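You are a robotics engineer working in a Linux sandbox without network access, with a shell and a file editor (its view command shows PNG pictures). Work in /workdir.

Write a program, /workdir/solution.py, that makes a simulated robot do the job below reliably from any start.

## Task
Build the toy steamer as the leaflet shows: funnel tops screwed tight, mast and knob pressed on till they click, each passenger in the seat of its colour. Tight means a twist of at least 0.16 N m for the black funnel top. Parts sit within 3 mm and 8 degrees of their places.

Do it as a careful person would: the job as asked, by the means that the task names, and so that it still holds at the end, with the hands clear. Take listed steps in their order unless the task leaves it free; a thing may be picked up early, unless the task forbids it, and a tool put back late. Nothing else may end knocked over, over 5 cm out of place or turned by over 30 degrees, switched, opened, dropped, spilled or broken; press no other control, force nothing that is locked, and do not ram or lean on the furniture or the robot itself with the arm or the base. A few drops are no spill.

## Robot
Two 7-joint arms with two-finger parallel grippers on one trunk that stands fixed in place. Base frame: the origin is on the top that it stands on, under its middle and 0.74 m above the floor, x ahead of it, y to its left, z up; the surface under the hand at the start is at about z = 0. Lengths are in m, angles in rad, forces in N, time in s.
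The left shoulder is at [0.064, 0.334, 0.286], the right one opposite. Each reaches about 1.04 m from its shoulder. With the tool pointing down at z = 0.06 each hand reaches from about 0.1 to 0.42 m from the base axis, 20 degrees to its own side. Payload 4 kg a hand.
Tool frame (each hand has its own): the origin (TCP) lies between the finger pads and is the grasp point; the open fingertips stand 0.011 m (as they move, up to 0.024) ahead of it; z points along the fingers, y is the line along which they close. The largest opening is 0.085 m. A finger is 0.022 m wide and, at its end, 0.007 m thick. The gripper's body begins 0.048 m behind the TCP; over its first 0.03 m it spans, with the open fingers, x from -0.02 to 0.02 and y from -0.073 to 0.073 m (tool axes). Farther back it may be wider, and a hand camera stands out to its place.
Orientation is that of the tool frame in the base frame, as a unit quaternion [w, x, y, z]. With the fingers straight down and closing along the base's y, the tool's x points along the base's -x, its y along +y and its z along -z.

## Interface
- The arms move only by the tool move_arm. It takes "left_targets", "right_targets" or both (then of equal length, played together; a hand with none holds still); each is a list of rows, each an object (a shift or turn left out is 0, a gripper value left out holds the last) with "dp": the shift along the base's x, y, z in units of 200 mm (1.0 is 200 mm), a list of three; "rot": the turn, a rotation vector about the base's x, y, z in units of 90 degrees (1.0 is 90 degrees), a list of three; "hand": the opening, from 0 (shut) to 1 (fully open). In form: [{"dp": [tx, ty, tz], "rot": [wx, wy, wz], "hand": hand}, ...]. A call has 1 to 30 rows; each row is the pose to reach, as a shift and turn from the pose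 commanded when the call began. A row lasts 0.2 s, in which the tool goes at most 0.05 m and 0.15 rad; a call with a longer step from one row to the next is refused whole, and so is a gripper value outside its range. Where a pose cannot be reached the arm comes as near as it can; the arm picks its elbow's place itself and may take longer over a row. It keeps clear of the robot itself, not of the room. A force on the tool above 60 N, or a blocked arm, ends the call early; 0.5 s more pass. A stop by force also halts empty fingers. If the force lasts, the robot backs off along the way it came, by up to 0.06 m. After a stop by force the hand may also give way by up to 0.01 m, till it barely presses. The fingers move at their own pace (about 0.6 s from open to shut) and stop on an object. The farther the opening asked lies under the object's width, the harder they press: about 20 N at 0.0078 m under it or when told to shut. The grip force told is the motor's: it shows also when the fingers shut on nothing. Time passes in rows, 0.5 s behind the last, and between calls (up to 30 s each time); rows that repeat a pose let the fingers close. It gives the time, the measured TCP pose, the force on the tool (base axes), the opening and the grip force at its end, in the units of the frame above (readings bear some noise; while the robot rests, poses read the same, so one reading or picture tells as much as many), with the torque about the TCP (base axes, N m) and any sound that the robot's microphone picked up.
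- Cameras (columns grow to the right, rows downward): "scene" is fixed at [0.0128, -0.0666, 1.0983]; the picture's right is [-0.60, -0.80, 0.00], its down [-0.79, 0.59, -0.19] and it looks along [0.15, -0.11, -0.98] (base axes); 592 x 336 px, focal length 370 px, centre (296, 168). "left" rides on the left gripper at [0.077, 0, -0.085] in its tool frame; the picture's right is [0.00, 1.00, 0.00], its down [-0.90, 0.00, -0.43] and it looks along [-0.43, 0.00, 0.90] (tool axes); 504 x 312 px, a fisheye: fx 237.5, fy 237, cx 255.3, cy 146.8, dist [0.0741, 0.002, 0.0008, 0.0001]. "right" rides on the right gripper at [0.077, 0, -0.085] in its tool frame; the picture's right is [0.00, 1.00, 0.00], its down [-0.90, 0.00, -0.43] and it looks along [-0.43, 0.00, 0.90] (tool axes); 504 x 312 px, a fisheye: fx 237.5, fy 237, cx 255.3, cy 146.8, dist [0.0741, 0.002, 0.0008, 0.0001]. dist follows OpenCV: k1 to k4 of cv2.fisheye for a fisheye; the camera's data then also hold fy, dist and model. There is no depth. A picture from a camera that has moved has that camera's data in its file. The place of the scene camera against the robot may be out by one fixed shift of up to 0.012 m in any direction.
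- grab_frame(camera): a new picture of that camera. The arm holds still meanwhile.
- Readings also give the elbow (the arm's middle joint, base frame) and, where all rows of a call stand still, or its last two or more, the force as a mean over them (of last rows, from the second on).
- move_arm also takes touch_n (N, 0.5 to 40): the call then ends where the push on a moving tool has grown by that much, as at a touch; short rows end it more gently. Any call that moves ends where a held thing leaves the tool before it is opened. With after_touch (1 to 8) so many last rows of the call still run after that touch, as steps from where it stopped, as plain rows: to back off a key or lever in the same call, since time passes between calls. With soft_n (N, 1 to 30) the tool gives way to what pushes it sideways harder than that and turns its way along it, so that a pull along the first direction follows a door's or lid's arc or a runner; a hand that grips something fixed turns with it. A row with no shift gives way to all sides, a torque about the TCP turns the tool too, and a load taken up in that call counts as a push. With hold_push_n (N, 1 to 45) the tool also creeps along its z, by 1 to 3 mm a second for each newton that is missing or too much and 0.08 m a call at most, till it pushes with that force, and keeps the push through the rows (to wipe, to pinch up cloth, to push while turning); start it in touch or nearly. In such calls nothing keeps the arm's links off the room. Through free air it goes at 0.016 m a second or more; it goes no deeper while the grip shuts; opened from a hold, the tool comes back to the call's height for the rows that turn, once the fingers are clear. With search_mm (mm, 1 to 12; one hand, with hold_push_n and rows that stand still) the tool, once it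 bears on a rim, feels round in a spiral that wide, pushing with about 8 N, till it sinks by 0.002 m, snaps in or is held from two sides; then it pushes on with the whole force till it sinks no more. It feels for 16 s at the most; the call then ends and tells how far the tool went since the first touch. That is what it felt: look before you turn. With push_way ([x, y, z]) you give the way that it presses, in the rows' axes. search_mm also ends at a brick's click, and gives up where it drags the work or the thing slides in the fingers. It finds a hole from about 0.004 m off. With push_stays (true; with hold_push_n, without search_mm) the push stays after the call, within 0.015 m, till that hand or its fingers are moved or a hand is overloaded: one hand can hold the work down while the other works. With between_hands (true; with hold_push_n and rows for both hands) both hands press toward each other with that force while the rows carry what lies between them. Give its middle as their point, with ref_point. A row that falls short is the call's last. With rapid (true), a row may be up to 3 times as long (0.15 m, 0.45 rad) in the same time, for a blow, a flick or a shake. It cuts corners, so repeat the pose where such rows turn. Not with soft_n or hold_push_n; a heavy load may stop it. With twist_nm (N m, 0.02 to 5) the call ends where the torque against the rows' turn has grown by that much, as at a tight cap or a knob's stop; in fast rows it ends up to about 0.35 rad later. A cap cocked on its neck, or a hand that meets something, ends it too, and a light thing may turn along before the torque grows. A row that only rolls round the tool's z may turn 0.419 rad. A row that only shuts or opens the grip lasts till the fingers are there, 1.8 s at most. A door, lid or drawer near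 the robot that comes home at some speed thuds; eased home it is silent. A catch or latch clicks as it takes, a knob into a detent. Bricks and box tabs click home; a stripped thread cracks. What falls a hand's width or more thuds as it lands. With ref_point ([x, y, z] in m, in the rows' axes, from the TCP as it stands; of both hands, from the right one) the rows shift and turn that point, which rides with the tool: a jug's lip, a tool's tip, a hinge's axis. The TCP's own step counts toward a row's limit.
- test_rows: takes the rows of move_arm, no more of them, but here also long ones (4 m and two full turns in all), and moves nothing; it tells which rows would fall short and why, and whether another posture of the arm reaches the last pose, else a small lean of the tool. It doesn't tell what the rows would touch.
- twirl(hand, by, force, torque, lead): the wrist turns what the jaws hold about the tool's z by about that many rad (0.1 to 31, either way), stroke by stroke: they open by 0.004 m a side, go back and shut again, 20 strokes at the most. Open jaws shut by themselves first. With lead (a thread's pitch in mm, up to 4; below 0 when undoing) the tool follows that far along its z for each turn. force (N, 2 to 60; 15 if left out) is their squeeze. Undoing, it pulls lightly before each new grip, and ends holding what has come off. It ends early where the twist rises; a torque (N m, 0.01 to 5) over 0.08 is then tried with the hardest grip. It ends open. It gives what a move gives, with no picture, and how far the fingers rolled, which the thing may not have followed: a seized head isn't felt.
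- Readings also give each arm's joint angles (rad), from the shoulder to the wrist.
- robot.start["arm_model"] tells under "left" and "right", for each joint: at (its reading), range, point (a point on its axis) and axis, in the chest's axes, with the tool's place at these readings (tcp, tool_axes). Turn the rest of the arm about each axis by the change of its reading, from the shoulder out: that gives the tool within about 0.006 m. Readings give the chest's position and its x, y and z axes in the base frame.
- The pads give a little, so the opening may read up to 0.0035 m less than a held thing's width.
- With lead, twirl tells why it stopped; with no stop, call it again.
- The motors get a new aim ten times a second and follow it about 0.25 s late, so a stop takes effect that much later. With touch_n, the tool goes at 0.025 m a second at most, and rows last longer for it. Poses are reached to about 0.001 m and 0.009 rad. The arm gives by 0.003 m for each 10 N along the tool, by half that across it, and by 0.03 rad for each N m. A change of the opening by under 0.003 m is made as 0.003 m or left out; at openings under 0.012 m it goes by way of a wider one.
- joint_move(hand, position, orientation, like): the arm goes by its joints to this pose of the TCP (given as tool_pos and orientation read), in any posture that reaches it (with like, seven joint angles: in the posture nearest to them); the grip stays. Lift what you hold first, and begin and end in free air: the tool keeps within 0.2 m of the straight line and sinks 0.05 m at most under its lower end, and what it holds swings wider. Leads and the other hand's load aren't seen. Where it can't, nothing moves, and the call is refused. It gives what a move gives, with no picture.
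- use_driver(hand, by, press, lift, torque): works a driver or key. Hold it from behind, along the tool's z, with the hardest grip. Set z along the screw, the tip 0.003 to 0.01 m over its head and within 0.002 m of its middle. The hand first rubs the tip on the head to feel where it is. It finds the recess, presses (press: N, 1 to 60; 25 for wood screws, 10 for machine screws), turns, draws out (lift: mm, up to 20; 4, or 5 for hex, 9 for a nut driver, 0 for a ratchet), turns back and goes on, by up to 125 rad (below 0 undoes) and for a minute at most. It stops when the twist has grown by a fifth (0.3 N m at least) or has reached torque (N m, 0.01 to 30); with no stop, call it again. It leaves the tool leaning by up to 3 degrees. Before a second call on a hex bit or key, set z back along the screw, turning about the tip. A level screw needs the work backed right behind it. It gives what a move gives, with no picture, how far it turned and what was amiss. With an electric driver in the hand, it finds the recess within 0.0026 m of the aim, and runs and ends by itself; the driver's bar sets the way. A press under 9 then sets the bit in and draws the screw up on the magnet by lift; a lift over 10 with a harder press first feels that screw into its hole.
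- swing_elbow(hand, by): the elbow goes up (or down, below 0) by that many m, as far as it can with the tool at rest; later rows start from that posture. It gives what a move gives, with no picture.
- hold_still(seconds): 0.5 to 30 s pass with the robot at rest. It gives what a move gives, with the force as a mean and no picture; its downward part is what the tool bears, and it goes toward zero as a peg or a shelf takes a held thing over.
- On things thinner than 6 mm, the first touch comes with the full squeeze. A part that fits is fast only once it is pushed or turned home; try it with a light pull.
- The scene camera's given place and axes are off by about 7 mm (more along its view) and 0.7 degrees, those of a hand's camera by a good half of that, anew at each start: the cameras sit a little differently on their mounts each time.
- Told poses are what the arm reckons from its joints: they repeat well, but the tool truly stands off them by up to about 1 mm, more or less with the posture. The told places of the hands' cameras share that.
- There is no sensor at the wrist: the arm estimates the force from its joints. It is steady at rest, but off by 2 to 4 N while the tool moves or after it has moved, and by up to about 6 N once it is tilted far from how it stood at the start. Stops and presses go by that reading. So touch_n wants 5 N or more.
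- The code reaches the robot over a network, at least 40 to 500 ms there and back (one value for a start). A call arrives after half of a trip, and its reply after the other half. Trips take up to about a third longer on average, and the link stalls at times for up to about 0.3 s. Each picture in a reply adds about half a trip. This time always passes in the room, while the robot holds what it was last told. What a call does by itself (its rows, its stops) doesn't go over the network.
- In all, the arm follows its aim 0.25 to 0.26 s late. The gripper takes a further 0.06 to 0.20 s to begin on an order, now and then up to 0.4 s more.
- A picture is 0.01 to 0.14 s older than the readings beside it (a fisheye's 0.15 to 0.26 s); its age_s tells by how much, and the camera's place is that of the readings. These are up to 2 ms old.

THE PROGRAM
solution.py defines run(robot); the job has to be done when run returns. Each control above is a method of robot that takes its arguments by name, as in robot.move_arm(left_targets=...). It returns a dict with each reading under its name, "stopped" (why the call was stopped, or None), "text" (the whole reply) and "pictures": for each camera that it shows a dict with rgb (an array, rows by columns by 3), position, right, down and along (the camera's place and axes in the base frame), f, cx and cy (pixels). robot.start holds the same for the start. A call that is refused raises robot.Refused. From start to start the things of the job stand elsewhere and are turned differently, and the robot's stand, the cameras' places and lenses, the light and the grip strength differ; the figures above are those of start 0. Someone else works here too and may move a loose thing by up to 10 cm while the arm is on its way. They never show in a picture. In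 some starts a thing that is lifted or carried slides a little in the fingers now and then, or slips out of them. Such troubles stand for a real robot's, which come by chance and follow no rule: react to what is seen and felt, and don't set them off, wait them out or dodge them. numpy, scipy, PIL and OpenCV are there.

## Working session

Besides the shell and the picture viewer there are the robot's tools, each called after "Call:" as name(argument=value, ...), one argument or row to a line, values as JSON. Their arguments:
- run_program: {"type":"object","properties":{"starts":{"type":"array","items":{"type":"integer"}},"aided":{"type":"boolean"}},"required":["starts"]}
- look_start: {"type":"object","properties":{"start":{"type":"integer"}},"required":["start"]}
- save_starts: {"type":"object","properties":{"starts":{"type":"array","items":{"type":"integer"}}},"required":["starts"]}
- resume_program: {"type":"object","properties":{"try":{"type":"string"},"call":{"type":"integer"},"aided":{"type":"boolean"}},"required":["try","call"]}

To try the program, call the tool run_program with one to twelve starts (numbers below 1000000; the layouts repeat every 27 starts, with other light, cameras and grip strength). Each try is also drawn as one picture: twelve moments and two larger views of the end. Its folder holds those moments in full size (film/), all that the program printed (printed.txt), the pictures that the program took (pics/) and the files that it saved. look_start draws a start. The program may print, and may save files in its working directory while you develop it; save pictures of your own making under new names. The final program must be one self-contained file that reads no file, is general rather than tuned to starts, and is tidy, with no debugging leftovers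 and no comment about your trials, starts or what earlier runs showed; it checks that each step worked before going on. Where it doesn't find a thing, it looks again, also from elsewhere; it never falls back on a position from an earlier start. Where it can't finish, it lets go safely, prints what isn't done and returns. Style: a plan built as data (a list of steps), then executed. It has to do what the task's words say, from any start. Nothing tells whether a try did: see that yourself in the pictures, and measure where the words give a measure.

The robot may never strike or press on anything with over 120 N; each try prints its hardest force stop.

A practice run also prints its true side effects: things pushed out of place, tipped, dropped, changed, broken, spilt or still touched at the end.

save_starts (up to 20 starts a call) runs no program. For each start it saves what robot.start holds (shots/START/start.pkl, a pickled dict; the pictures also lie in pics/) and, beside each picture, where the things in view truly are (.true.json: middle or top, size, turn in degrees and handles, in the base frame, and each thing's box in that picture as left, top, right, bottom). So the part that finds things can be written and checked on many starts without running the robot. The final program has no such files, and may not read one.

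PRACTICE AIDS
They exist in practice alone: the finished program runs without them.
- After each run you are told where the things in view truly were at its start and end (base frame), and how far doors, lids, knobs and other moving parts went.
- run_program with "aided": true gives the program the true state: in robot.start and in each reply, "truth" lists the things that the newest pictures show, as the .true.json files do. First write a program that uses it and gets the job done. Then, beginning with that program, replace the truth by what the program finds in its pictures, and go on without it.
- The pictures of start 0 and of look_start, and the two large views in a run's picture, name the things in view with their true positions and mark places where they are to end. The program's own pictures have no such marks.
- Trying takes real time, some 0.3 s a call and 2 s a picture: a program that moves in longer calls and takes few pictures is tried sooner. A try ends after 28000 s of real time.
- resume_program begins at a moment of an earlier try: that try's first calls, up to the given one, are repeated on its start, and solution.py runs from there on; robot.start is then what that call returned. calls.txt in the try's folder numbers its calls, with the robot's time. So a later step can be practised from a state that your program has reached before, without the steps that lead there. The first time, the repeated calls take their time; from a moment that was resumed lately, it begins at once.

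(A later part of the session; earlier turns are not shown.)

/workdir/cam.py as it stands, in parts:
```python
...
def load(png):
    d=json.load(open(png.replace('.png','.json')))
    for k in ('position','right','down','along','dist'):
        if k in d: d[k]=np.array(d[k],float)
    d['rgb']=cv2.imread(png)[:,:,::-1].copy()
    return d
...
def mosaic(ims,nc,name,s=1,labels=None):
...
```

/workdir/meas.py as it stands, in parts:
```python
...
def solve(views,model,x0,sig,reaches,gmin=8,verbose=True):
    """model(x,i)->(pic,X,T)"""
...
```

View /workdir/v/a.png

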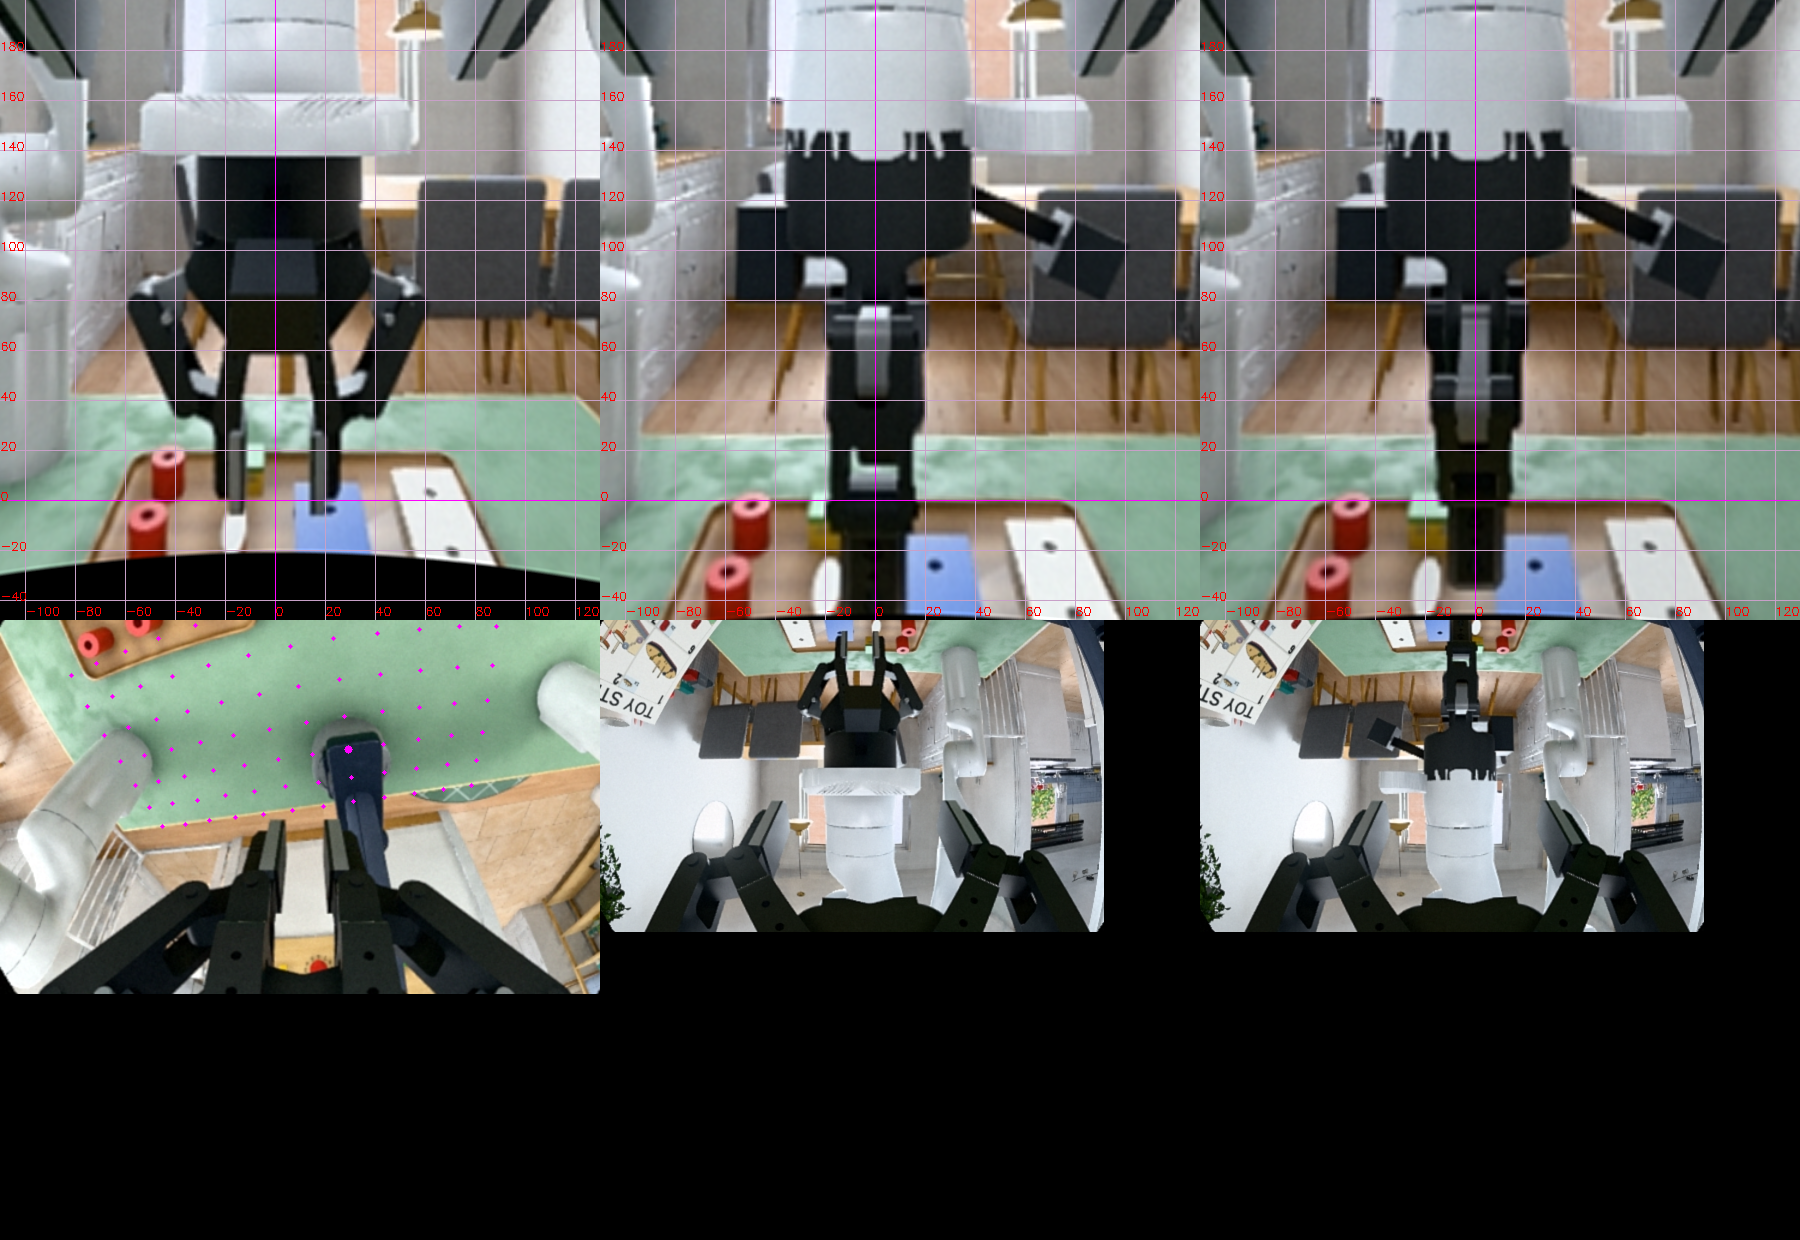

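```bash
cd /workdir
mkdir -p src; cat > src/a_head.py <<'E'
"""Builds the toy steamer of the leaflet with two arms and their hand cameras."""
from dataclasses import dataclass, field
from functools import cached_property
from itertools import product

import cv2
import numpy as np
from scipy.spatial.transform import Rotation

MM = 1e-3
DEG = np.pi / 180
UP = np.array([0.0, 0.0, 1.0])


# ---------------------------------------------------------------- poses

def shift(x=0.0, y=0.0, z=0.0):
    pose = np.eye(4)
    pose[:3, 3] = x, y, z
    return pose


def turn(x=0.0, y=0.0, z=0.0):
    pose = np.eye(4)
    pose[:3, :3] = cv2.Rodrigues(np.array([x, y, z], float))[0]
    return pose


def inverse(pose):
    result = np.eye(4)
    result[:3, :3] = pose[:3, :3].T
    result[:3, 3] = -pose[:3, :3].T @ pose[:3, 3]
    return result


def moved(pose, points):
    return np.asarray(points, float) @ pose[:3, :3].T + pose[:3, 3]


def nudged(pose, change, pivot=(0.0, 0.0, 0.0)):
    """The pose after a shift and a turn along the outer axes, the turn about a point of the body."""
    centre = moved(pose, pivot)
    return shift(*(centre + change[:3])) @ turn(*change[3:6]) @ shift(*-centre) @ pose


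def placed(pose, position):
    result = pose.copy()
    result[:3, 3] = position
    return result


def raised(pose, height):
    return shift(z=height) @ pose


def rotation_between(first, second):
    return Rotation.from_matrix(second[:3, :3] @ first[:3, :3].T).as_rotvec()


def heading(pose):
    return np.arctan2(pose[1, 0], pose[0, 0])


def wrapped(angle, period=2 * np.pi):
    return (angle + period / 2) % period - period / 2


def norm(vectors):
    return np.linalg.norm(vectors, axis=-1)


def unit(vectors):
    return vectors / (norm(vectors)[..., None] + 1e-12)


E
cat > src/b_shapes.py <<'E'
# ---------------------------------------------------------------- shapes

class Solid:
    """A convex body, given in mm as a stack of level rings that run counter-clockwise."""

    def __init__(self, rings, colour=None, top=None, contrast=(0, 0, 0), spacing=2.0):
        self.rings = np.asarray(rings, float) * MM
        self.colour, self.top = colour, top or colour
        self.contrast = unit(np.array(contrast, float))
        self.spacing = spacing * MM
        self.flat = len(self.rings) == 1
        self.corners = self.rings.reshape(-1, 3)
        self.centre = (self.corners.min(0) + self.corners.max(0)) / 2
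        self.radius = norm(self.corners - self.centre).max()
        ahead = np.roll(self.rings, -1, axis=1)
        sides = unit(np.cross(ahead[1:] - self.rings[:-1], self.rings[1:] - ahead[:-1]))
        self.normals = np.vstack([sides.reshape(-1, 3), -UP, UP])
        anchors = np.vstack([self.rings[:-1].reshape(-1, 3), self.rings[0, 0], self.rings[-1, 0]])
        self.offsets = (self.normals * anchors).sum(1)

    @cached_property
    def edges(self):
        """Points along all edges, with each edge's direction and its two faces."""
        levels, count, _ = self.rings.shape
        last = len(self.normals) - 1
        faces = np.vstack([np.full(count, last - 1), np.arange(last - 1).reshape(-1, count), np.full(count, last)])
        start = np.vstack([self.corners, self.rings[:-1].reshape(-1, 3)])
        end = np.vstack([np.roll(self.rings, -1, axis=1).reshape(-1, 3), self.rings[1:].reshape(-1, 3)])
        one = np.r_[faces[:-1].ravel(), np.roll(faces[1:-1], 1, axis=1).ravel()]
        other = np.r_[faces[1:].ravel(), faces[1:-1].ravel()]
        pieces = np.maximum(1, np.round(norm(end - start) / self.spacing)).astype(int)
        edge = np.repeat(np.arange(len(start)), pieces)
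        along = np.concatenate([(np.arange(n) + 0.5) / n for n in pieces])[:, None]
        return start[edge] + along * (end - start)[edge], unit(end - start)[edge], one[edge], other[edge]

    def contour(self, eye):
        """Points of the outline and of the sharp edges that face the eye; their directions; outward ways."""
        points, tangents, one, other = self.edges
        facing = self.normals @ eye > self.offsets
        sharp = (self.normals[one] * self.normals[other]).sum(1) < 0.5
        shown = (facing[one] != facing[other]) | (facing[one] & sharp)
        outward = points - self.centre if self.flat else self.normals[one] + self.normals[other]
        return points[shown], tangents[shown], outward[shown]

    @cached_property
    def skin(self):
        """Points spread over the faces, away from the edges, with normals and colours."""
        count = self.rings.shape[1]
        ahead = np.roll(self.rings, -1, axis=1)
        spots = [(0.5, 0.5)] if count > 8 else list(product((0.2, 0.5, 0.8), (0.3, 0.7)))
        points, faces = [], []
        for across, high in spots:
            line = self.rings + across * (ahead - self.rings)
            points.append((line[:-1] + high * (line[1:] - line[:-1])).reshape(-1, 3))
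            faces.append(np.arange(len(self.normals) - 2))
        for face, ring in ((-2, self.rings[0]), (-1, self.rings[-1])):
            rim = np.vstack([ring, (ring + np.roll(ring, -1, axis=0)) / 2]) if count <= 8 else ring
            for share in (0.55, 0.8):
                points.append(ring.mean(0) + share * (rim - ring.mean(0)))
                faces.append(np.full(len(rim), face))
        points, faces = np.vstack(points), np.concatenate(faces)
        return points, self.normals[faces], np.where(faces == -1, self.top, self.colour)

    def gap(self, points):
        """About how far points lie outside; below 0 they lie inside."""
        return (points @ self.normals.T - self.offsets).max(-1)

    def hides(self, points, eye, margin):
        """Whether the body, grown by the margin, lies between each point and the eye."""
        hidden = np.zeros(len(points), bool)
        rays = eye - points
        near = norm(np.cross(unit(rays), self.centre - points)) < self.radius + margin
        if self.flat or not near.any():
            return hidden
        depth = self.offsets + margin - points[near] @ self.normals.T
        rate = rays[near] @ self.normals.T
        when = depth / np.where(np.abs(rate) < 1e-12, 1e-12, rate)
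        enters = np.where(rate < 0, when, 0).max(1).clip(0)
        leaves = np.where(rate >= 0, when, 1).min(1)
        hidden[near] = leaves > enters
        return hidden


def level(outline, z):
    return np.c_[outline, np.full(len(outline), float(z))]


def oval(half_x, half_y, count=32):
    angle = np.arange(count) * 2 * np.pi / count
    return np.c_[half_x * np.cos(angle), half_y * np.sin(angle)]


def oblong(x0, x1, y0, y1):
    return np.array([[x0, y0], [x1, y0], [x1, y1], [x0, y1]], float)


def prism(outline, z0, z1, *colours, **options):
    return Solid([level(outline, z0), level(outline, z1)], *colours, **options)


def block(length, width, z0, z1, *colours, **options):
    return prism(oblong(-length / 2, length / 2, -width / 2, width / 2), z0, z1, *colours, **options)


def lathe(profile, *colours, at=(0, 0), count=32, **options):
    return Solid([level(oval(r, r, count) + at, z) for r, z in profile], *colours, **options)


def rod(diameter, z0, z1, *colours, **options):
    return lathe([(diameter / 2, z0), (diameter / 2, z1)], *colours, **options)


def hole(diameter, z, at=(0, 0)):
    return lathe([(diameter / 2, z)], "any", at=at, count=16)


@dataclass(eq=False)
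class Shape:
    """A thing's bodies, from the middle of its foot. Bodies without a colour only hide and obstruct."""
    name: str
    solids: list
    period: float = 0.0
    width: float = 0.0
    grip_level: float = 0.0
    reversible: bool = False

    @cached_property
    def corners(self):
        return np.vstack([solid.corners for solid in self.solids])

    @cached_property
    def height(self):
        return self.corners[:, 2].max()

    @cached_property
    def radius(self):
        return norm(self.corners[:, :2]).max()

    @cached_property
    def middle(self):
        return UP * self.height / 2

    @cached_property
    def cloud(self):
        points = np.vstack([solid.edges[0] for solid in self.solids if not solid.flat])
        return thinned(points, 4 * MM)

    @cached_property
    def skin(self):
        parts = [solid.skin for solid in self.solids if solid.colour and not solid.flat]
        points, normals, colours = (np.concatenate(column) for column in zip(*parts))
        keep = thinning(points, max(3 * MM, self.radius / 12))
        return points[keep], normals[keep], colours[keep]

    def hides(self, points, eye, margin):
        return np.any([solid.hides(points, eye, margin) for solid in self.solids], axis=0)

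    def contour(self, eye):
        parts = [(*solid.contour(eye), solid.contrast) for solid in self.solids if solid.colour]
        points, tangents, outward = (np.vstack([part[i] for part in parts]) for i in range(3))
        contrast = np.vstack([np.tile(part[3], (len(part[0]), 1)) for part in parts])
        shown = ~self.hides(points, eye, -0.2 * MM)
        return points[shown], tangents[shown], outward[shown], contrast[shown]


def thinning(points, spacing):
    return np.unique(np.round(points / spacing).astype(int), axis=0, return_index=True)[1]


def thinned(points, spacing):
    return points[thinning(points, spacing)]


def hull_outline():
    stern = np.linspace(0, np.pi / 2, 16)
    bow = np.linspace(0, 1, 24)
    side = np.vstack([np.c_[-126.9 - 47.9 * np.cos(stern), 57.6 * np.sin(stern)],
                      np.c_[65.1 + 110.2 * bow, 57.6 * (1 - bow ** 2.36)]])
    return np.vstack([side[::-1], side[1:-1] * [1, -1]])


def passenger(colour):
    return Shape(f"{colour} passenger", [
        lathe([(8.2, 0), (9, 1), (9, 25), (8.2, 28), (5.5, 31)], colour),
        lathe([(4.5, 31), (7, 34), (7.8, 38), (7, 42)], "wood"),
        rod(18, 42, 44, colour), lathe([(6.2, 44), (5.5, 49)], colour)], width=18 * MM, grip_level=14 * MM)


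DECK_LEVEL = 40
POSTS = [(12, 0), (-48, 0)]
SEATS = {"blue": (-101, 42), "purple": (-101, -42), "yellow": (63, 42), "green": (63, -42)}
SEAT_CONTRAST = {"blue": (-1, -0.6, 0.3), "purple": (-0.5, -1, 0.3),
                 "yellow": (-0.1, -0.1, -1), "green": (-1, -0.2, -0.5)}

HULL = Shape("hull", [
    prism(hull_outline(), DECK_LEVEL - 4, DECK_LEVEL, "wood", contrast=(1, 0.3, 0), spacing=3),
    *[rod(25.4, DECK_LEVEL, 47, colour, at=at, contrast=SEAT_CONTRAST[colour]) for colour, at in SEATS.items()],
    *[rod(10, DECK_LEVEL, 138, at=at, count=12) for at in POSTS],
    rod(8, DECK_LEVEL, 62, at=(-150, 0), count=12), rod(8, DECK_LEVEL, 50, at=(125, 0), count=12)],
    period=2 * np.pi)
BOAT = Shape("lifeboat", [prism(oval(27, 9.5, 40), 0, 15, "orange", "white")],
             period=np.pi, width=19 * MM, grip_level=4 * MM)
SALOON = Shape("saloon", [block(120, 54, 0, 30, "white"), hole(11, 30, (30, 0)), hole(11, 30, (-30, 0))],
               period=np.pi, width=54 * MM, grip_level=19 * MM, reversible=True)
DECK = Shape("upper deck", [block(124, 58, 0, 8, "blue"), hole(11, 8, (30, 0)), hole(11, 8, (-30, 0))],
             period=np.pi, width=58 * MM, grip_level=-4 * MM, reversible=True)
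CABIN = Shape("cabin", [block(32, 40, 0, 25, "yellow"), block(34, 42, 25, 28, "green")],
              period=np.pi, width=42 * MM, grip_level=11 * MM)
WHEELHOUSE = Shape("wheelhouse", [block(32, 40, 0, 51, "white"), block(34, 42, 51, 54, "red")],
                   period=np.pi, width=42 * MM, grip_level=26 * MM)
FUNNEL = Shape("funnel", [rod(30, 0, 34, "red"), hole(11, 34)], width=30 * MM, grip_level=12 * MM, reversible=True)
BAND = Shape("funnel band", [rod(30, 0, 12, "white"), hole(11, 12)],
             width=30 * MM, grip_level=2.5 * MM, reversible=True)
TOP = Shape("funnel top", [rod(30, 0, 22, "black")], width=30 * MM, grip_level=4 * MM)
BUOY = Shape("lifebuoy", [lathe([(11, 0), (14.9, 1.6), (16.5, 5.5), (14.9, 9.4), (11, 11)], "striped")],
             width=33 * MM, grip_level=2 * MM, reversible=True)
MAST = Shape("mast", [rod(16, 0, 72, "wood"), rod(8, 72, 117, "wood")], width=16 * MM, grip_level=50 * MM)
BASKET = Shape("basket", [rod(28, 0, 16, "green")], width=28 * MM, grip_level=3 * MM)
KNOB = Shape("knob", [lathe([(7, 0), (9.7, 4), (10.5, 10), (9.5, 15), (7, 19), (3, 21.5)], "yellow")],
             width=21 * MM, grip_level=3 * MM)
PASSENGERS = {colour: passenger(colour) for colour in SEATS}


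# ---------------------------------------------------------------- the hand

MAX_OPENING = 85 * MM
CAMERA_TILT = 25.5 * DEG
CAMERA_MOUNT = shift(0.077, 0, -0.085) @ turn(y=-CAMERA_TILT) @ turn(z=np.pi / 2)


def fingertip(opening):
    """How far ahead of the TCP the fingertips stand."""
    return np.sqrt(57.1 ** 2 - (opening / MM / 2 - 4.9) ** 2) * MM - 32 * MM


def hand_shape(opening):
    """The hand in the tool frame: first what its own camera sees of it, then the rest."""
    inner, tip = opening / MM / 2, fingertip(opening) / MM
    solids = []
    for side in (1, -1):
        def section(half_x, y0, y1, z):
            return level(oblong(-half_x, half_x, *sorted((side * y0, side * y1))), z)
        solids += [
            Solid([section(11, inner, inner + 11, tip - 37), section(11, inner, inner + 7, tip)], spacing=4),
            Solid([section(15, inner - 1, inner + 32, tip - 60), section(15, inner, inner + 30, tip - 43),
                   section(13, inner, inner + 11, tip - 37)], spacing=6),
            Solid([section(19.5, 5, 50 + inner / 2, -82), section(19.5, inner - 3, inner + 32, tip - 55)], spacing=6)]
    solids += [block(36, 70, -100, -59, spacing=6), rod(77, -150, -96, count=16, spacing=12),
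               prism(oblong(38, 101, -17, 17), -128, -80, spacing=10),
               prism(oblong(30, 82, -46, 46), -164, -137, spacing=12), rod(84, -320, -150, count=12, spacing=20)]
    return Shape("hand", solids)


SEEN_OF_HAND = 8


E
cat > src/c_vision.py <<'E'
# ---------------------------------------------------------------- pictures

def ramp(values, low, high):
    return np.clip((values - low) / (high - low), 0, 1)


# colour: (hue, hue tolerance, least saturation, greatest saturation)
HUES = {"red": (0, 13, 0.42, 2), "orange": (26, 10, 0.66, 2), "yellow": (49, 9, 0.5, 2),
        "green": (125, 32, 0.4, 2), "blue": (217, 18, 0.3, 2), "purple": (276, 26, 0.25, 2),
        "wood": (37, 18, 0.14, 0.8), "table": (125, 45, 0.1, 0.42)}


class View:
    """A picture of a hand's camera, with the camera's pose and what the hand covers of it."""

    def __init__(self, picture, opening, correction=np.eye(4), held=None):
        self.rgb = np.asarray(picture["rgb"], np.float32)
        self.focal = np.array([picture["f"], picture.get("fy", picture["f"])])
        self.centre = np.array([picture["cx"], picture["cy"]])
        self.distortion = np.asarray(picture["dist"], float)
        axes = np.array([picture["right"], picture["down"], picture["along"]]).T
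        self.told = shift(*picture["position"])
        self.told[:3, :3] = Rotation.from_matrix(axes).as_matrix()
        self.tool = self.told @ inverse(CAMERA_MOUNT)
        self.camera = self.told @ correction
        self.opening, self.held = opening, held
        self.colours = {}

    def pixels(self, points):
        """Where points in the camera's own axes show."""
        off_axis = norm(points[..., :2]) + 1e-12
        angle = np.arctan2(off_axis, points[..., 2])
        bent = angle * np.polyval([*self.distortion[::-1], 1], angle ** 2)
        return self.centre + self.focal * points[..., :2] * (bent / off_axis)[..., None]

    def project(self, points):
        return self.pixels(moved(inverse(self.camera), points))

    def mask(self, bodies):
        """Which pixels are clear of the picture's rim and of these bodies in the tool frame."""
        rows, columns = self.rgb.shape[:2]
        free = np.zeros((rows, columns), np.uint8)
        cv2.circle(free, tuple(self.centre.astype(int).tolist()), int(1.1 * self.focal[0]), 1, -1)
        for solid, pose in bodies:
            outline = self.project(moved(self.tool @ pose, solid.edges[0]))
            cv2.fillConvexPoly(free, cv2.convexHull(np.round(outline).astype(np.int32)), 0)
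        return cv2.erode(free, np.ones((7, 7), np.uint8), borderValue=0).astype(np.float32)

    @cached_property
    def clear(self):
        bodies = [(solid, np.eye(4)) for solid in hand_shape(self.opening).solids[:SEEN_OF_HAND]]
        if self.held:
            bodies += [(solid, self.held.pose) for solid in self.held.shape.solids]
        return self.mask(bodies)

    @cached_property
    def clear_in_hand(self):
        return self.mask([(solid, np.eye(4)) for solid in hand_shape(self.opening).solids[6:SEEN_OF_HAND]])

    @cached_property
    def hsv(self):
        return cv2.split(cv2.cvtColor(cv2.GaussianBlur(self.rgb, (0, 0), 0.8) / 255, cv2.COLOR_RGB2HSV))

    def colour(self, name):
        """How well each pixel agrees with a colour, or with any of a tuple of colours, from 0 to 1."""
        if name not in self.colours:
            hue, saturation, value = self.hsv
            if isinstance(name, tuple):
                match = np.max([self.colour(one) for one in name], axis=0)
            elif name == "striped":
                match = cv2.dilate(self.colour(("red", "white")), np.ones((3, 3)))
            elif name == "white":
                match = ramp(saturation, 0.3, 0.18) * ramp(value, 0.3, 0.42) * (1 - self.colour("table"))
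            elif name == "black":
                match = np.maximum(ramp(value, 0.33, 0.22), ramp(value, 0.68, 0.5) * ramp(saturation, 0.3, 0.2)
                                   * (1 - self.colour("table")))
            else:
                middle, spread, least, most = HUES[name]
                match = (ramp(np.abs(wrapped(hue - middle, 360)), 1.3 * spread, 0.8 * spread) * ramp(value, 0.05, 0.1)
                         * ramp(saturation, 0.8 * least, 1.1 * least) * ramp(saturation, 1.1 * most, 0.9 * most))
            self.colours[name] = match.astype(np.float32)
        return self.colours[name]

    @cached_property
    def grain(self):
        """The direction of the edges as a doubled angle, of length 1 on strong edges."""
        smooth = cv2.GaussianBlur(self.rgb, (0, 0), 1.0)
        gx, gy = (cv2.Sobel(smooth, -1, dx, 1 - dx, scale=1 / 8) for dx in (1, 0))
        xx, yy, xy = (gx * gx).sum(2), (gy * gy).sum(2), (gx * gy).sum(2)
        return np.dstack([xx - yy, 2 * xy]) / (xx + yy + 30)[..., None]

    def edges(self, pixels, normals, contrast, reach):
        """How far along its normal the nearest clear edge lies from each pixel, and how strong that is."""
        steps = np.arange(-reach - 1, reach + 1.01, 0.25)
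        line = pixels[:, None] + steps[:, None] * normals[:, None]
        aside = (normals[:, ::-1] * [1, -1])[:, None]
        profile = sum(sample(self.rgb, line + k * aside, cv2.INTER_CUBIC) for k in (-1, 0, 1)) / 3
        slope, steps = (profile[:, :-6] - profile[:, 6:]) / 1.5, steps[4:-4]
        strength = np.where(contrast.any(1)[:, None], (slope * contrast[:, None]).sum(2), norm(slope))
        before, here, after = strength[:, :-2], strength[:, 1:-1], strength[:, 2:]
        peaks = np.where((here >= before) & (here > after), here, 0).clip(0)
        best = np.arange(len(pixels)), np.argmax(np.sqrt(peaks) * np.exp(-0.5 * (steps / reach) ** 2), axis=1)
        bend = np.minimum(before[best] - 2 * here[best] + after[best], -1e-6)
        return steps[best[1]] + 0.125 * np.clip((before[best] - after[best]) / bend, -1, 1), peaks[best]


def sample(image, pixels, method=cv2.INTER_LINEAR):
    """The image's values at pixels, 0 outside it."""
    grid = np.asarray(pixels, np.float32)
    if grid.size == 0:
        return np.zeros(grid.shape[:-1] + image.shape[2:], np.float32)
    values = cv2.remap(image, grid if grid.ndim == 3 else grid[None], None, method)
    return values if grid.ndim == 3 else values[0]


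# ---------------------------------------------------------------- fitting shapes to pictures

@dataclass(eq=False)
class Thing:
    shape: Shape
    pose: np.ndarray

    @property
    def position(self):
        return self.pose[:3, 3]

    @property
    def middle(self):
        return moved(self.pose, self.shape.middle)


@dataclass
class Sight:
    """A shape in one view, and the other things that may hide it there."""
    view: View
    shape: Shape
    others: list = field(default_factory=list)
    in_hand: bool = False

    def shown(self, points, pose):
        """Which of the shape's points the picture shows."""
        world = moved(pose, points)
        clear = self.view.clear_in_hand if self.in_hand else self.view.clear
        shown = sample(clear, self.view.project(world)) > 0.99
        for other in self.others:
            back = inverse(other.pose)
            eye = moved(back, self.view.camera[:3, 3])
            shown[shown] = ~other.shape.hides(moved(back, world[shown]), eye, 1.5 * MM)
        return shown

    def contour(self, pose):
        """The contour's points that show, their pixels, normals and contrasts; and what share of all they are."""
        in_camera = inverse(self.view.camera) @ pose
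        points, tangents, outward, contrast = self.shape.contour(inverse(in_camera)[:3, 3])
        pixels = self.view.pixels(moved(in_camera, points))
        along, out = (self.view.pixels(moved(in_camera, points + MM * way)) - pixels for way in (tangents, outward))
        normals = unit(along[:, ::-1] * [1, -1])
        normals *= np.where((normals * out).sum(1) < 0, -1, 1)[:, None]
        shown = self.shown(points, pose)
        return points[shown], pixels[shown], normals[shown], contrast[shown], shown.mean()

    def measure(self, pose, reach):
        """Contour points with the pixels of the edges found beside them, their normals and weights."""
        points, pixels, normals, contrast, _ = self.contour(pose)
        if not len(points):
            return points, pixels, normals, np.zeros(0)
        offsets, strength = self.view.edges(pixels, normals, contrast, reach)
        apart = pixels[None] - pixels[:, None]
        across = np.abs((apart * normals[:, None]).sum(2))
        crowded = ((across > 0.7) & (across < 2.8) & (norm(apart) < across + 1) & (np.abs(normals @ normals.T) > 0.9))
        weights = ramp(strength, 4, 12) * np.where(crowded.any(1), 0.15, 1)
        return points, pixels + offsets[:, None] * normals, normals, weights

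    def agreement(self, pose):
        """The shares of the contour that shows, of that which lies on edges, and of the skin in its colour."""
        _, pixels, normals, contrast, share = self.contour(pose)
        if len(pixels) < 12:
            return 0.0, 0.0, 0.0
        offsets, strength = self.view.edges(pixels, normals, contrast, 2.0)
        aligned = (sample(self.view.grain, pixels) * doubled(normals)).sum(1) > 0.1
        on_edges = np.mean(ramp(np.abs(offsets), 1.6, 0.6) * ramp(strength, 2, 6) * aligned)
        points, faces, colours = self.shape.skin
        eye = moved(inverse(pose), self.view.camera[:3, 3])
        shown = ((unit(eye - points) * faces).sum(1) > 0.3) & ~self.shape.hides(points, eye, -0.2 * MM)
        shown &= self.shown(points, pose)
        spots = self.view.project(moved(pose, points))
        match = [sample(self.view.colour(name), spots[shown & (colours == name)]) for name in set(colours)]
        return share, on_edges, np.concatenate(match).mean() if shown.any() else 0.0

    def slide(self, pose, shifts):
        """Of the pose under each of these shifts, the one whose contour lies best on edges, and its score."""
        points, _, normals, _, share = self.contour(pose)
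        if len(points) < 12:
            return pose, 0.0
        every = max(1, len(points) // 80)
        pixels = self.view.project(moved(pose, points[::every]) + shifts[:, None])
        scores = (sample(self.view.grain, pixels) * doubled(normals[::every])).sum(2).mean(1)
        scores -= 0.05 * norm(shifts) / norm(shifts).max()
        return shift(*shifts[scores.argmax()]) @ pose, scores.max() * min(1, 2 * share)


def doubled(normals):
    return np.c_[normals[:, 0] ** 2 - normals[:, 1] ** 2, 2 * normals[:, 0] * normals[:, 1]]


def square(half, step, axes=(0, 1)):
    line = np.arange(-round(half / step), round(half / step) + 1) * step
    shifts = np.zeros((len(line) ** 2, 3))
    shifts[:, list(axes)] = list(product(line, line))
    return shifts


EDGE_NOISE = 0.6


def adjust(sights, poses_of, spreads, reaches, start=None):
    """Finds the parameters, each expected at 0 within its spread, that lay the sights' contours on the edges.

    poses_of gives the shape's pose in each sight for some parameters. Returns them and their uncertainties.
    """
    spreads = np.asarray(spreads, float)
    free = np.flatnonzero(spreads)
    values = np.zeros(len(spreads)) if start is None else np.array(start, float)
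    for reach in reaches:
        found = [sight.measure(pose, reach) for sight, pose in zip(sights, poses_of(values))]
        trust = np.concatenate([weights for *_, weights in found])

        def errors(trial):
            return np.concatenate([((sight.view.project(moved(pose, points)) - pixels) * normals).sum(1)
                                   for sight, pose, (points, pixels, normals, _) in zip(sights, poses_of(trial), found)])

        error = errors(values)
        slopes = np.array([(errors(values + 1e-5 * step) - error) / 1e-5 for step in np.eye(len(values))[free]]).T
        change = np.zeros(len(free))
        for _ in range(5):
            weights = trust / (1 + ((error + slopes @ change) / (0.3 * reach)) ** 2) / EDGE_NOISE ** 2
            stiffness = slopes.T @ (weights[:, None] * slopes) + np.diag(spreads[free] ** -2)
            change = -np.linalg.solve(stiffness, slopes.T @ (weights * error) + values[free] / spreads[free] ** 2)
        values[free] += change
    doubts = np.zeros(len(values))
    doubts[free] = np.sqrt(np.diag(np.linalg.inv(stiffness)))
    return values, doubts


@dataclass
class Match:
    """A fitted pose and how well the picture bears it out."""
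    pose: np.ndarray
    shown: float
    on_edges: float
    in_colour: float

    @property
    def score(self):
        return (self.on_edges + 0.6 * self.in_colour) * min(1, 0.5 + self.shown)

    @property
    def good(self):
        return self.shown > 0.1 and self.on_edges > 0.5 and self.in_colour > 0.4


def fit(sight, pose, spreads, reaches=(3, 2, 1.5, 1.5)):
    """Refines a pose; the spreads say how freely it may shift along and turn about the base's axes."""
    middle = sight.shape.middle
    change, _ = adjust([sight], lambda values: [nudged(pose, values, middle)], spreads, reaches)
    pose = nudged(pose, change, middle)
    return Match(pose, *sight.agreement(pose))


def resting(shape, pose, lift=0.0):
    """The spreads of a thing that rests on a level surface."""
    spins_freely = shape.period == 0 and abs(pose[2, 2]) > 0.9
    return [0.02, 0.02, lift, 0, 0, 0 if spins_freely else 0.2]


def track(sight, pose, lift=0.0):
    """Finds a resting thing within a few mm of where it is expected."""
    pose, _ = sight.slide(pose, square(6 * MM, 1 * MM))
    reaches = (6, 4, 3, 2, 1.5, 1.5) if sight.shape.radius > 0.1 else (3, 2, 1.5, 1.5)
    return fit(sight, pose, resting(sight.shape, pose, lift), reaches)


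def probes(shape, attitude):
    """Spots that show the shape's colours from any place above it, and spots around it that don't."""
    points, normals, colours = shape.skin
    every = max(1, len(points) // 60)
    names = tuple(sorted(set(colours)))
    eye = moved(inverse(attitude), 10 * UP)
    upward = np.flatnonzero((normals @ attitude[2, :3] > 0.7) & ~shape.hides(points, eye, -0.2 * MM))
    upward = upward[::max(1, len(upward) // 40)]
    inside = moved(attitude, (points - 2.5 * MM * normals)[::every])
    tops = moved(attitude, points[upward])
    rim = cv2.convexHull(moved(attitude, shape.corners)[:, :2].astype(np.float32))[:, 0]
    side = np.roll(rim, -1, axis=0) - rim
    marks = np.linspace(0, norm(side).sum(), 25)[:-1] + 1e-4
    edge = np.searchsorted(np.cumsum(norm(side)), marks)
    around = rim[edge] + unit(side[edge]) * (marks - np.cumsum(norm(side))[edge] + norm(side[edge]))[:, None]
    around = level(around + unit(side[edge][:, ::-1] * [1, -1]) * max(4 * MM, shape.radius / 20), np.median(tops[:, 2]))
    return ([(spot, names, 0.5 / len(inside)) for spot in inside]
            + [(spot, name, 0.5 / len(tops)) for spot, name in zip(tops, colours[upward])]
            + [(spot, names, -0.5 / len(around)) for spot in around])


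def proposals(sight, attitudes, area, most):
    """Poses inside the area (x0, x1, y0, y1) at which the picture shows the shape's colours, the best first."""
    shape, view = sight.shape, sight.view
    step = max(2 * MM, shape.radius / 45)
    cell, rim = 6, int((shape.radius + shape.height) / step) + 6
    counts = [int(np.ceil((area[i + 1] - area[i]) / step / cell)) * cell for i in (0, 2)]
    lines = [area[2 * i] + step * np.arange(-rim, counts[i] + rim) for i in (0, 1)]
    ground = np.stack(np.meshgrid(*lines, indexing="ij"), axis=-1)
    pixels, maps, found = {}, {}, []
    for attitude in attitudes:
        spots = probes(shape, attitude)
        span = np.pi if shape.period == 0 and abs(attitude[2, 2]) < 0.5 else 0
        span = shape.period if abs(attitude[2, 2]) > 0.5 else 2 * np.pi
        reach = max(norm(spot[:2]) for spot, _, _ in spots)
        for yaw in np.linspace(0, span, max(1, int(span * reach / step / 3)), endpoint=False):
            spun, score = turn(z=yaw), np.zeros(counts, np.float32)
            for spot, name, weight in spots:
                height = round(spot[2] / (2 * step))
                if height not in pixels:
                    pixels[height] = view.project(np.dstack([ground, np.full(ground.shape[:2], 2 * step * height)]))
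                if (height, name) not in maps:
                    match = view.clear * view.colour(name) + 0.3 * (1 - view.clear)
                    maps[height, name] = sample(match - 0.3, pixels[height]) + 0.3
                i, j = np.round(spun[:2, :2] @ spot[:2] / step).astype(int) + rim
                score += weight * maps[height, name][i:i + counts[0], j:j + counts[1]]
            cells = score.reshape(counts[0] // cell, cell, -1, cell).swapaxes(1, 2).reshape(counts[0] // cell, -1, cell ** 2)
            for i, j in zip(*np.nonzero(cells.max(2) > 0.3)):
                di, dj = divmod(cells[i, j].argmax(), cell)
                found.append((cells[i, j].max(), ground[rim + cell * i + di, rim + cell * j + dj], spun @ attitude))
    found.sort(key=lambda entry: -entry[0])
    return [shift(*place) @ attitude for _, place, attitude in found[:most]]


def search(sight, attitudes, area, count=1, lift=0.0):
    """Finds up to so many things of a shape that rest in the area in one of these attitudes."""
    shape = sight.shape
    faint = "wood" in shape.skin[2] and shape.radius < 0.05
    poses = proposals(sight, attitudes, area, 1500 if faint else 25 if shape.radius > 0.1 else 100 * count)
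    slid = sorted((sight.slide(pose, square(7.5 * MM, 1.5 * MM)) for pose in poses), key=lambda entry: -entry[1])
    tried, matches = [], []
    for pose, score in slid:
        if score < 0.2 or len(tried) >= 4 + 2 * count:
            break
        if all(norm(pose[:3, 3] - old[:3, 3]) > 5 * MM or norm(rotation_between(pose, old)) > 0.3 for old in tried):
            tried.append(pose)
            matches.append(track(sight, pose, lift))
    chosen = []
    for match in sorted((match for match in matches if match.good), key=lambda match: -match.score):
        if all(norm(moved(match.pose, shape.middle) - moved(old.pose, shape.middle)) > 15 * MM for old in chosen):
            chosen.append(match)
    return chosen[:count]


E
cat > dv.py <<'E'
import pickle,sys,time,glob
import numpy as np
exec(''.join(open(f).read() for f in sorted(glob.glob('/workdir/src/[a-c]_*.py'))))
from cam import mosaic,save
np.set_printoptions(precision=2,suppress=True,linewidth=170)
def corr25(h):
    m=np.load('/workdir/cal25b.npy')[:12].reshape(2,6)[int(h=='right')]
    return shift(*m[:3])@turn(*-m[3:])
def mkview(l,held=None): return View(l['pic'],l['rep'][l['hand']+'_grip_width'],corr25(l['hand']),held)
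def overlay(sight,pose,size=None,s=5,meas=False):
    v=sight.view;P,px,n,c,_=sight.contour(pose)
    allp=v.project(moved(pose,sight.shape.corners));ctr=(allp.min(0)+allp.max(0))/2
    if size is None: half=(allp.max(0)-allp.min(0)).max()/2+8
    else: half=size/2
    s=300/(2*half) if s is None else s
    N=int(2*half*s);M=np.array([[s,0,N/2-s*ctr[0]],[0,s,N/2-s*ctr[1]]])
    im=cv2.warpAffine(v.rgb,M,(N,N),flags=cv2.INTER_CUBIC).clip(0,255).astype(np.uint8)
    for p in px: cv2.circle(im,tuple(np.round((M@[*p,1])*8).astype(int).tolist()),8,(255,0,255),-1,cv2.LINE_AA,3)
    return im
NOM=[(BOAT,.292,.124),(BOAT,.292,.207),(SALOON,.455,.195),(DECK,.37,.195),(CABIN,.292,.277),(FUNNEL,.225,.195),(FUNNEL,.225,.267),(BUOY,.225,.123),
 (WHEELHOUSE,.452,-.423),(BAND,.378,-.423),(BAND,.304,-.423),(TOP,.452,-.495),(TOP,.378,-.495),(KNOB,.304,-.495),(MAST,.452,-.567),(BASKET,.378,-.567),
 (PASSENGERS['green'],.304,-.567),(PASSENGERS['yellow'],.23,-.423),(PASSENGERS['purple'],.23,-.495),(PASSENGERS['blue'],.23,-.567)]
def nompose(sh,x,y): return shift(x,y,0.013 if sh is DECK else 0.005)@turn(z=-np.pi/2)
E
cat > t1.py <<'E'
from dv import *
L=pickle.load(open('runs/005_start25/log.pkl','rb'))
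ims=[]
for k,vs in [(0,(18,21,11)),(2,(15,20)),(4,(17,11,21)),(7,(18,21)),(8,(23,28,22)),(11,(26,30)),(13,(26,30)),(14,(30,23)),(16,(26,28)),(15,(26,30)),(3,(21,))]:
    sh,x,y=NOM[k]
    for i in vs:
        v=mkview(L[i]);s=Sight(v,sh);m=track(s,nompose(sh,x,y))
        print(sh.name,i,(m.pose[:3,3]-nompose(sh,x,y)[:3,3])*1000,round(heading(m.pose)/DEG,1),np.array([m.shown,m.on_edges,m.in_colour]))
        ims.append(overlay(s,m.pose,s=None))
mosaic(ims,6,'v/a.png')
E
time python3 t1.py
```

```text
lifeboat 18 [0.32 0.46 0.  ] -89.8 [1.   0.93 1.  ]
lifeboat 21 [0.46 0.85 0.  ] -89.9 [1.   0.92 1.  ]
lifeboat 11 [0.09 0.22 0.  ] -88.6 [0.77 0.82 1.  ]
saloon 15 [ 0.5 -0.1  0. ] -90.3 [0.96 0.95 0.98]
saloon 20 [1.07 1.32 0.  ] -90.2 [1.   0.88 0.89]
cabin 17 [ 0.22 -0.05  0.  ] -90.5 [1.  0.9 1. ]
cabin 11 [0.43 0.62 0.  ] -88.7 [0.66 0.87 0.99]
cabin 21 [0.59 2.   0.  ] -89.2 [1.   0.76 0.21]
lifebuoy 18 [0.7  1.74 0.  ] -90.0 [1.   0.68 0.98]
lifebuoy 21 [-0.79  3.1   0.  ] -90.0 [1.   0.67 0.96]
wheelhouse 23 [0.7  0.81 0.  ] -89.8 [1.   0.78 1.  ]
wheelhouse 28 [1.57 0.71 0.  ] -91.1 [0.92 0.8  0.79]
wheelhouse 22 [0.22 0.48 0.  ] -89.2 [1.   0.85 0.81]
funnel top 26 [0.77 0.58 0.  ] -90.0 [1.   0.96 1.  ]
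funnel top 30 [1.51 1.52 0.  ] -90.0 [1.   0.46 0.47]
knob 26 [0.17 1.13 0.  ] -90.0 [1.   0.96 0.78]
knob 30 [0.94 1.08 0.  ] -90.0 [1.   0.99 0.77]
mast 30 [1.03 1.43 0.  ] -90.0 [1.   0.83 0.92]
mast 23 [0.43 1.15 0.  ] -90.0 [0.52 0.8  1.  ]
green passenger 26 [0.04 0.7  0.  ] -90.0 [1.   0.83 0.81]
green passenger 28 [0.92 1.31 0.  ] -90.0 [1.   0.82 0.67]
basket 26 [0.36 0.45 0.  ] -90.0 [1.   0.95 0.11]
basket 30 [0.82 1.08 0.  ] -90.0 [1.   0.61 0.75]
upper deck 21 [1.03 1.3  0.  ] -90.2 [0.93 0.95 0.96]
real	0m1.542s
user	0m1.485s
sys	0m0.155s
```

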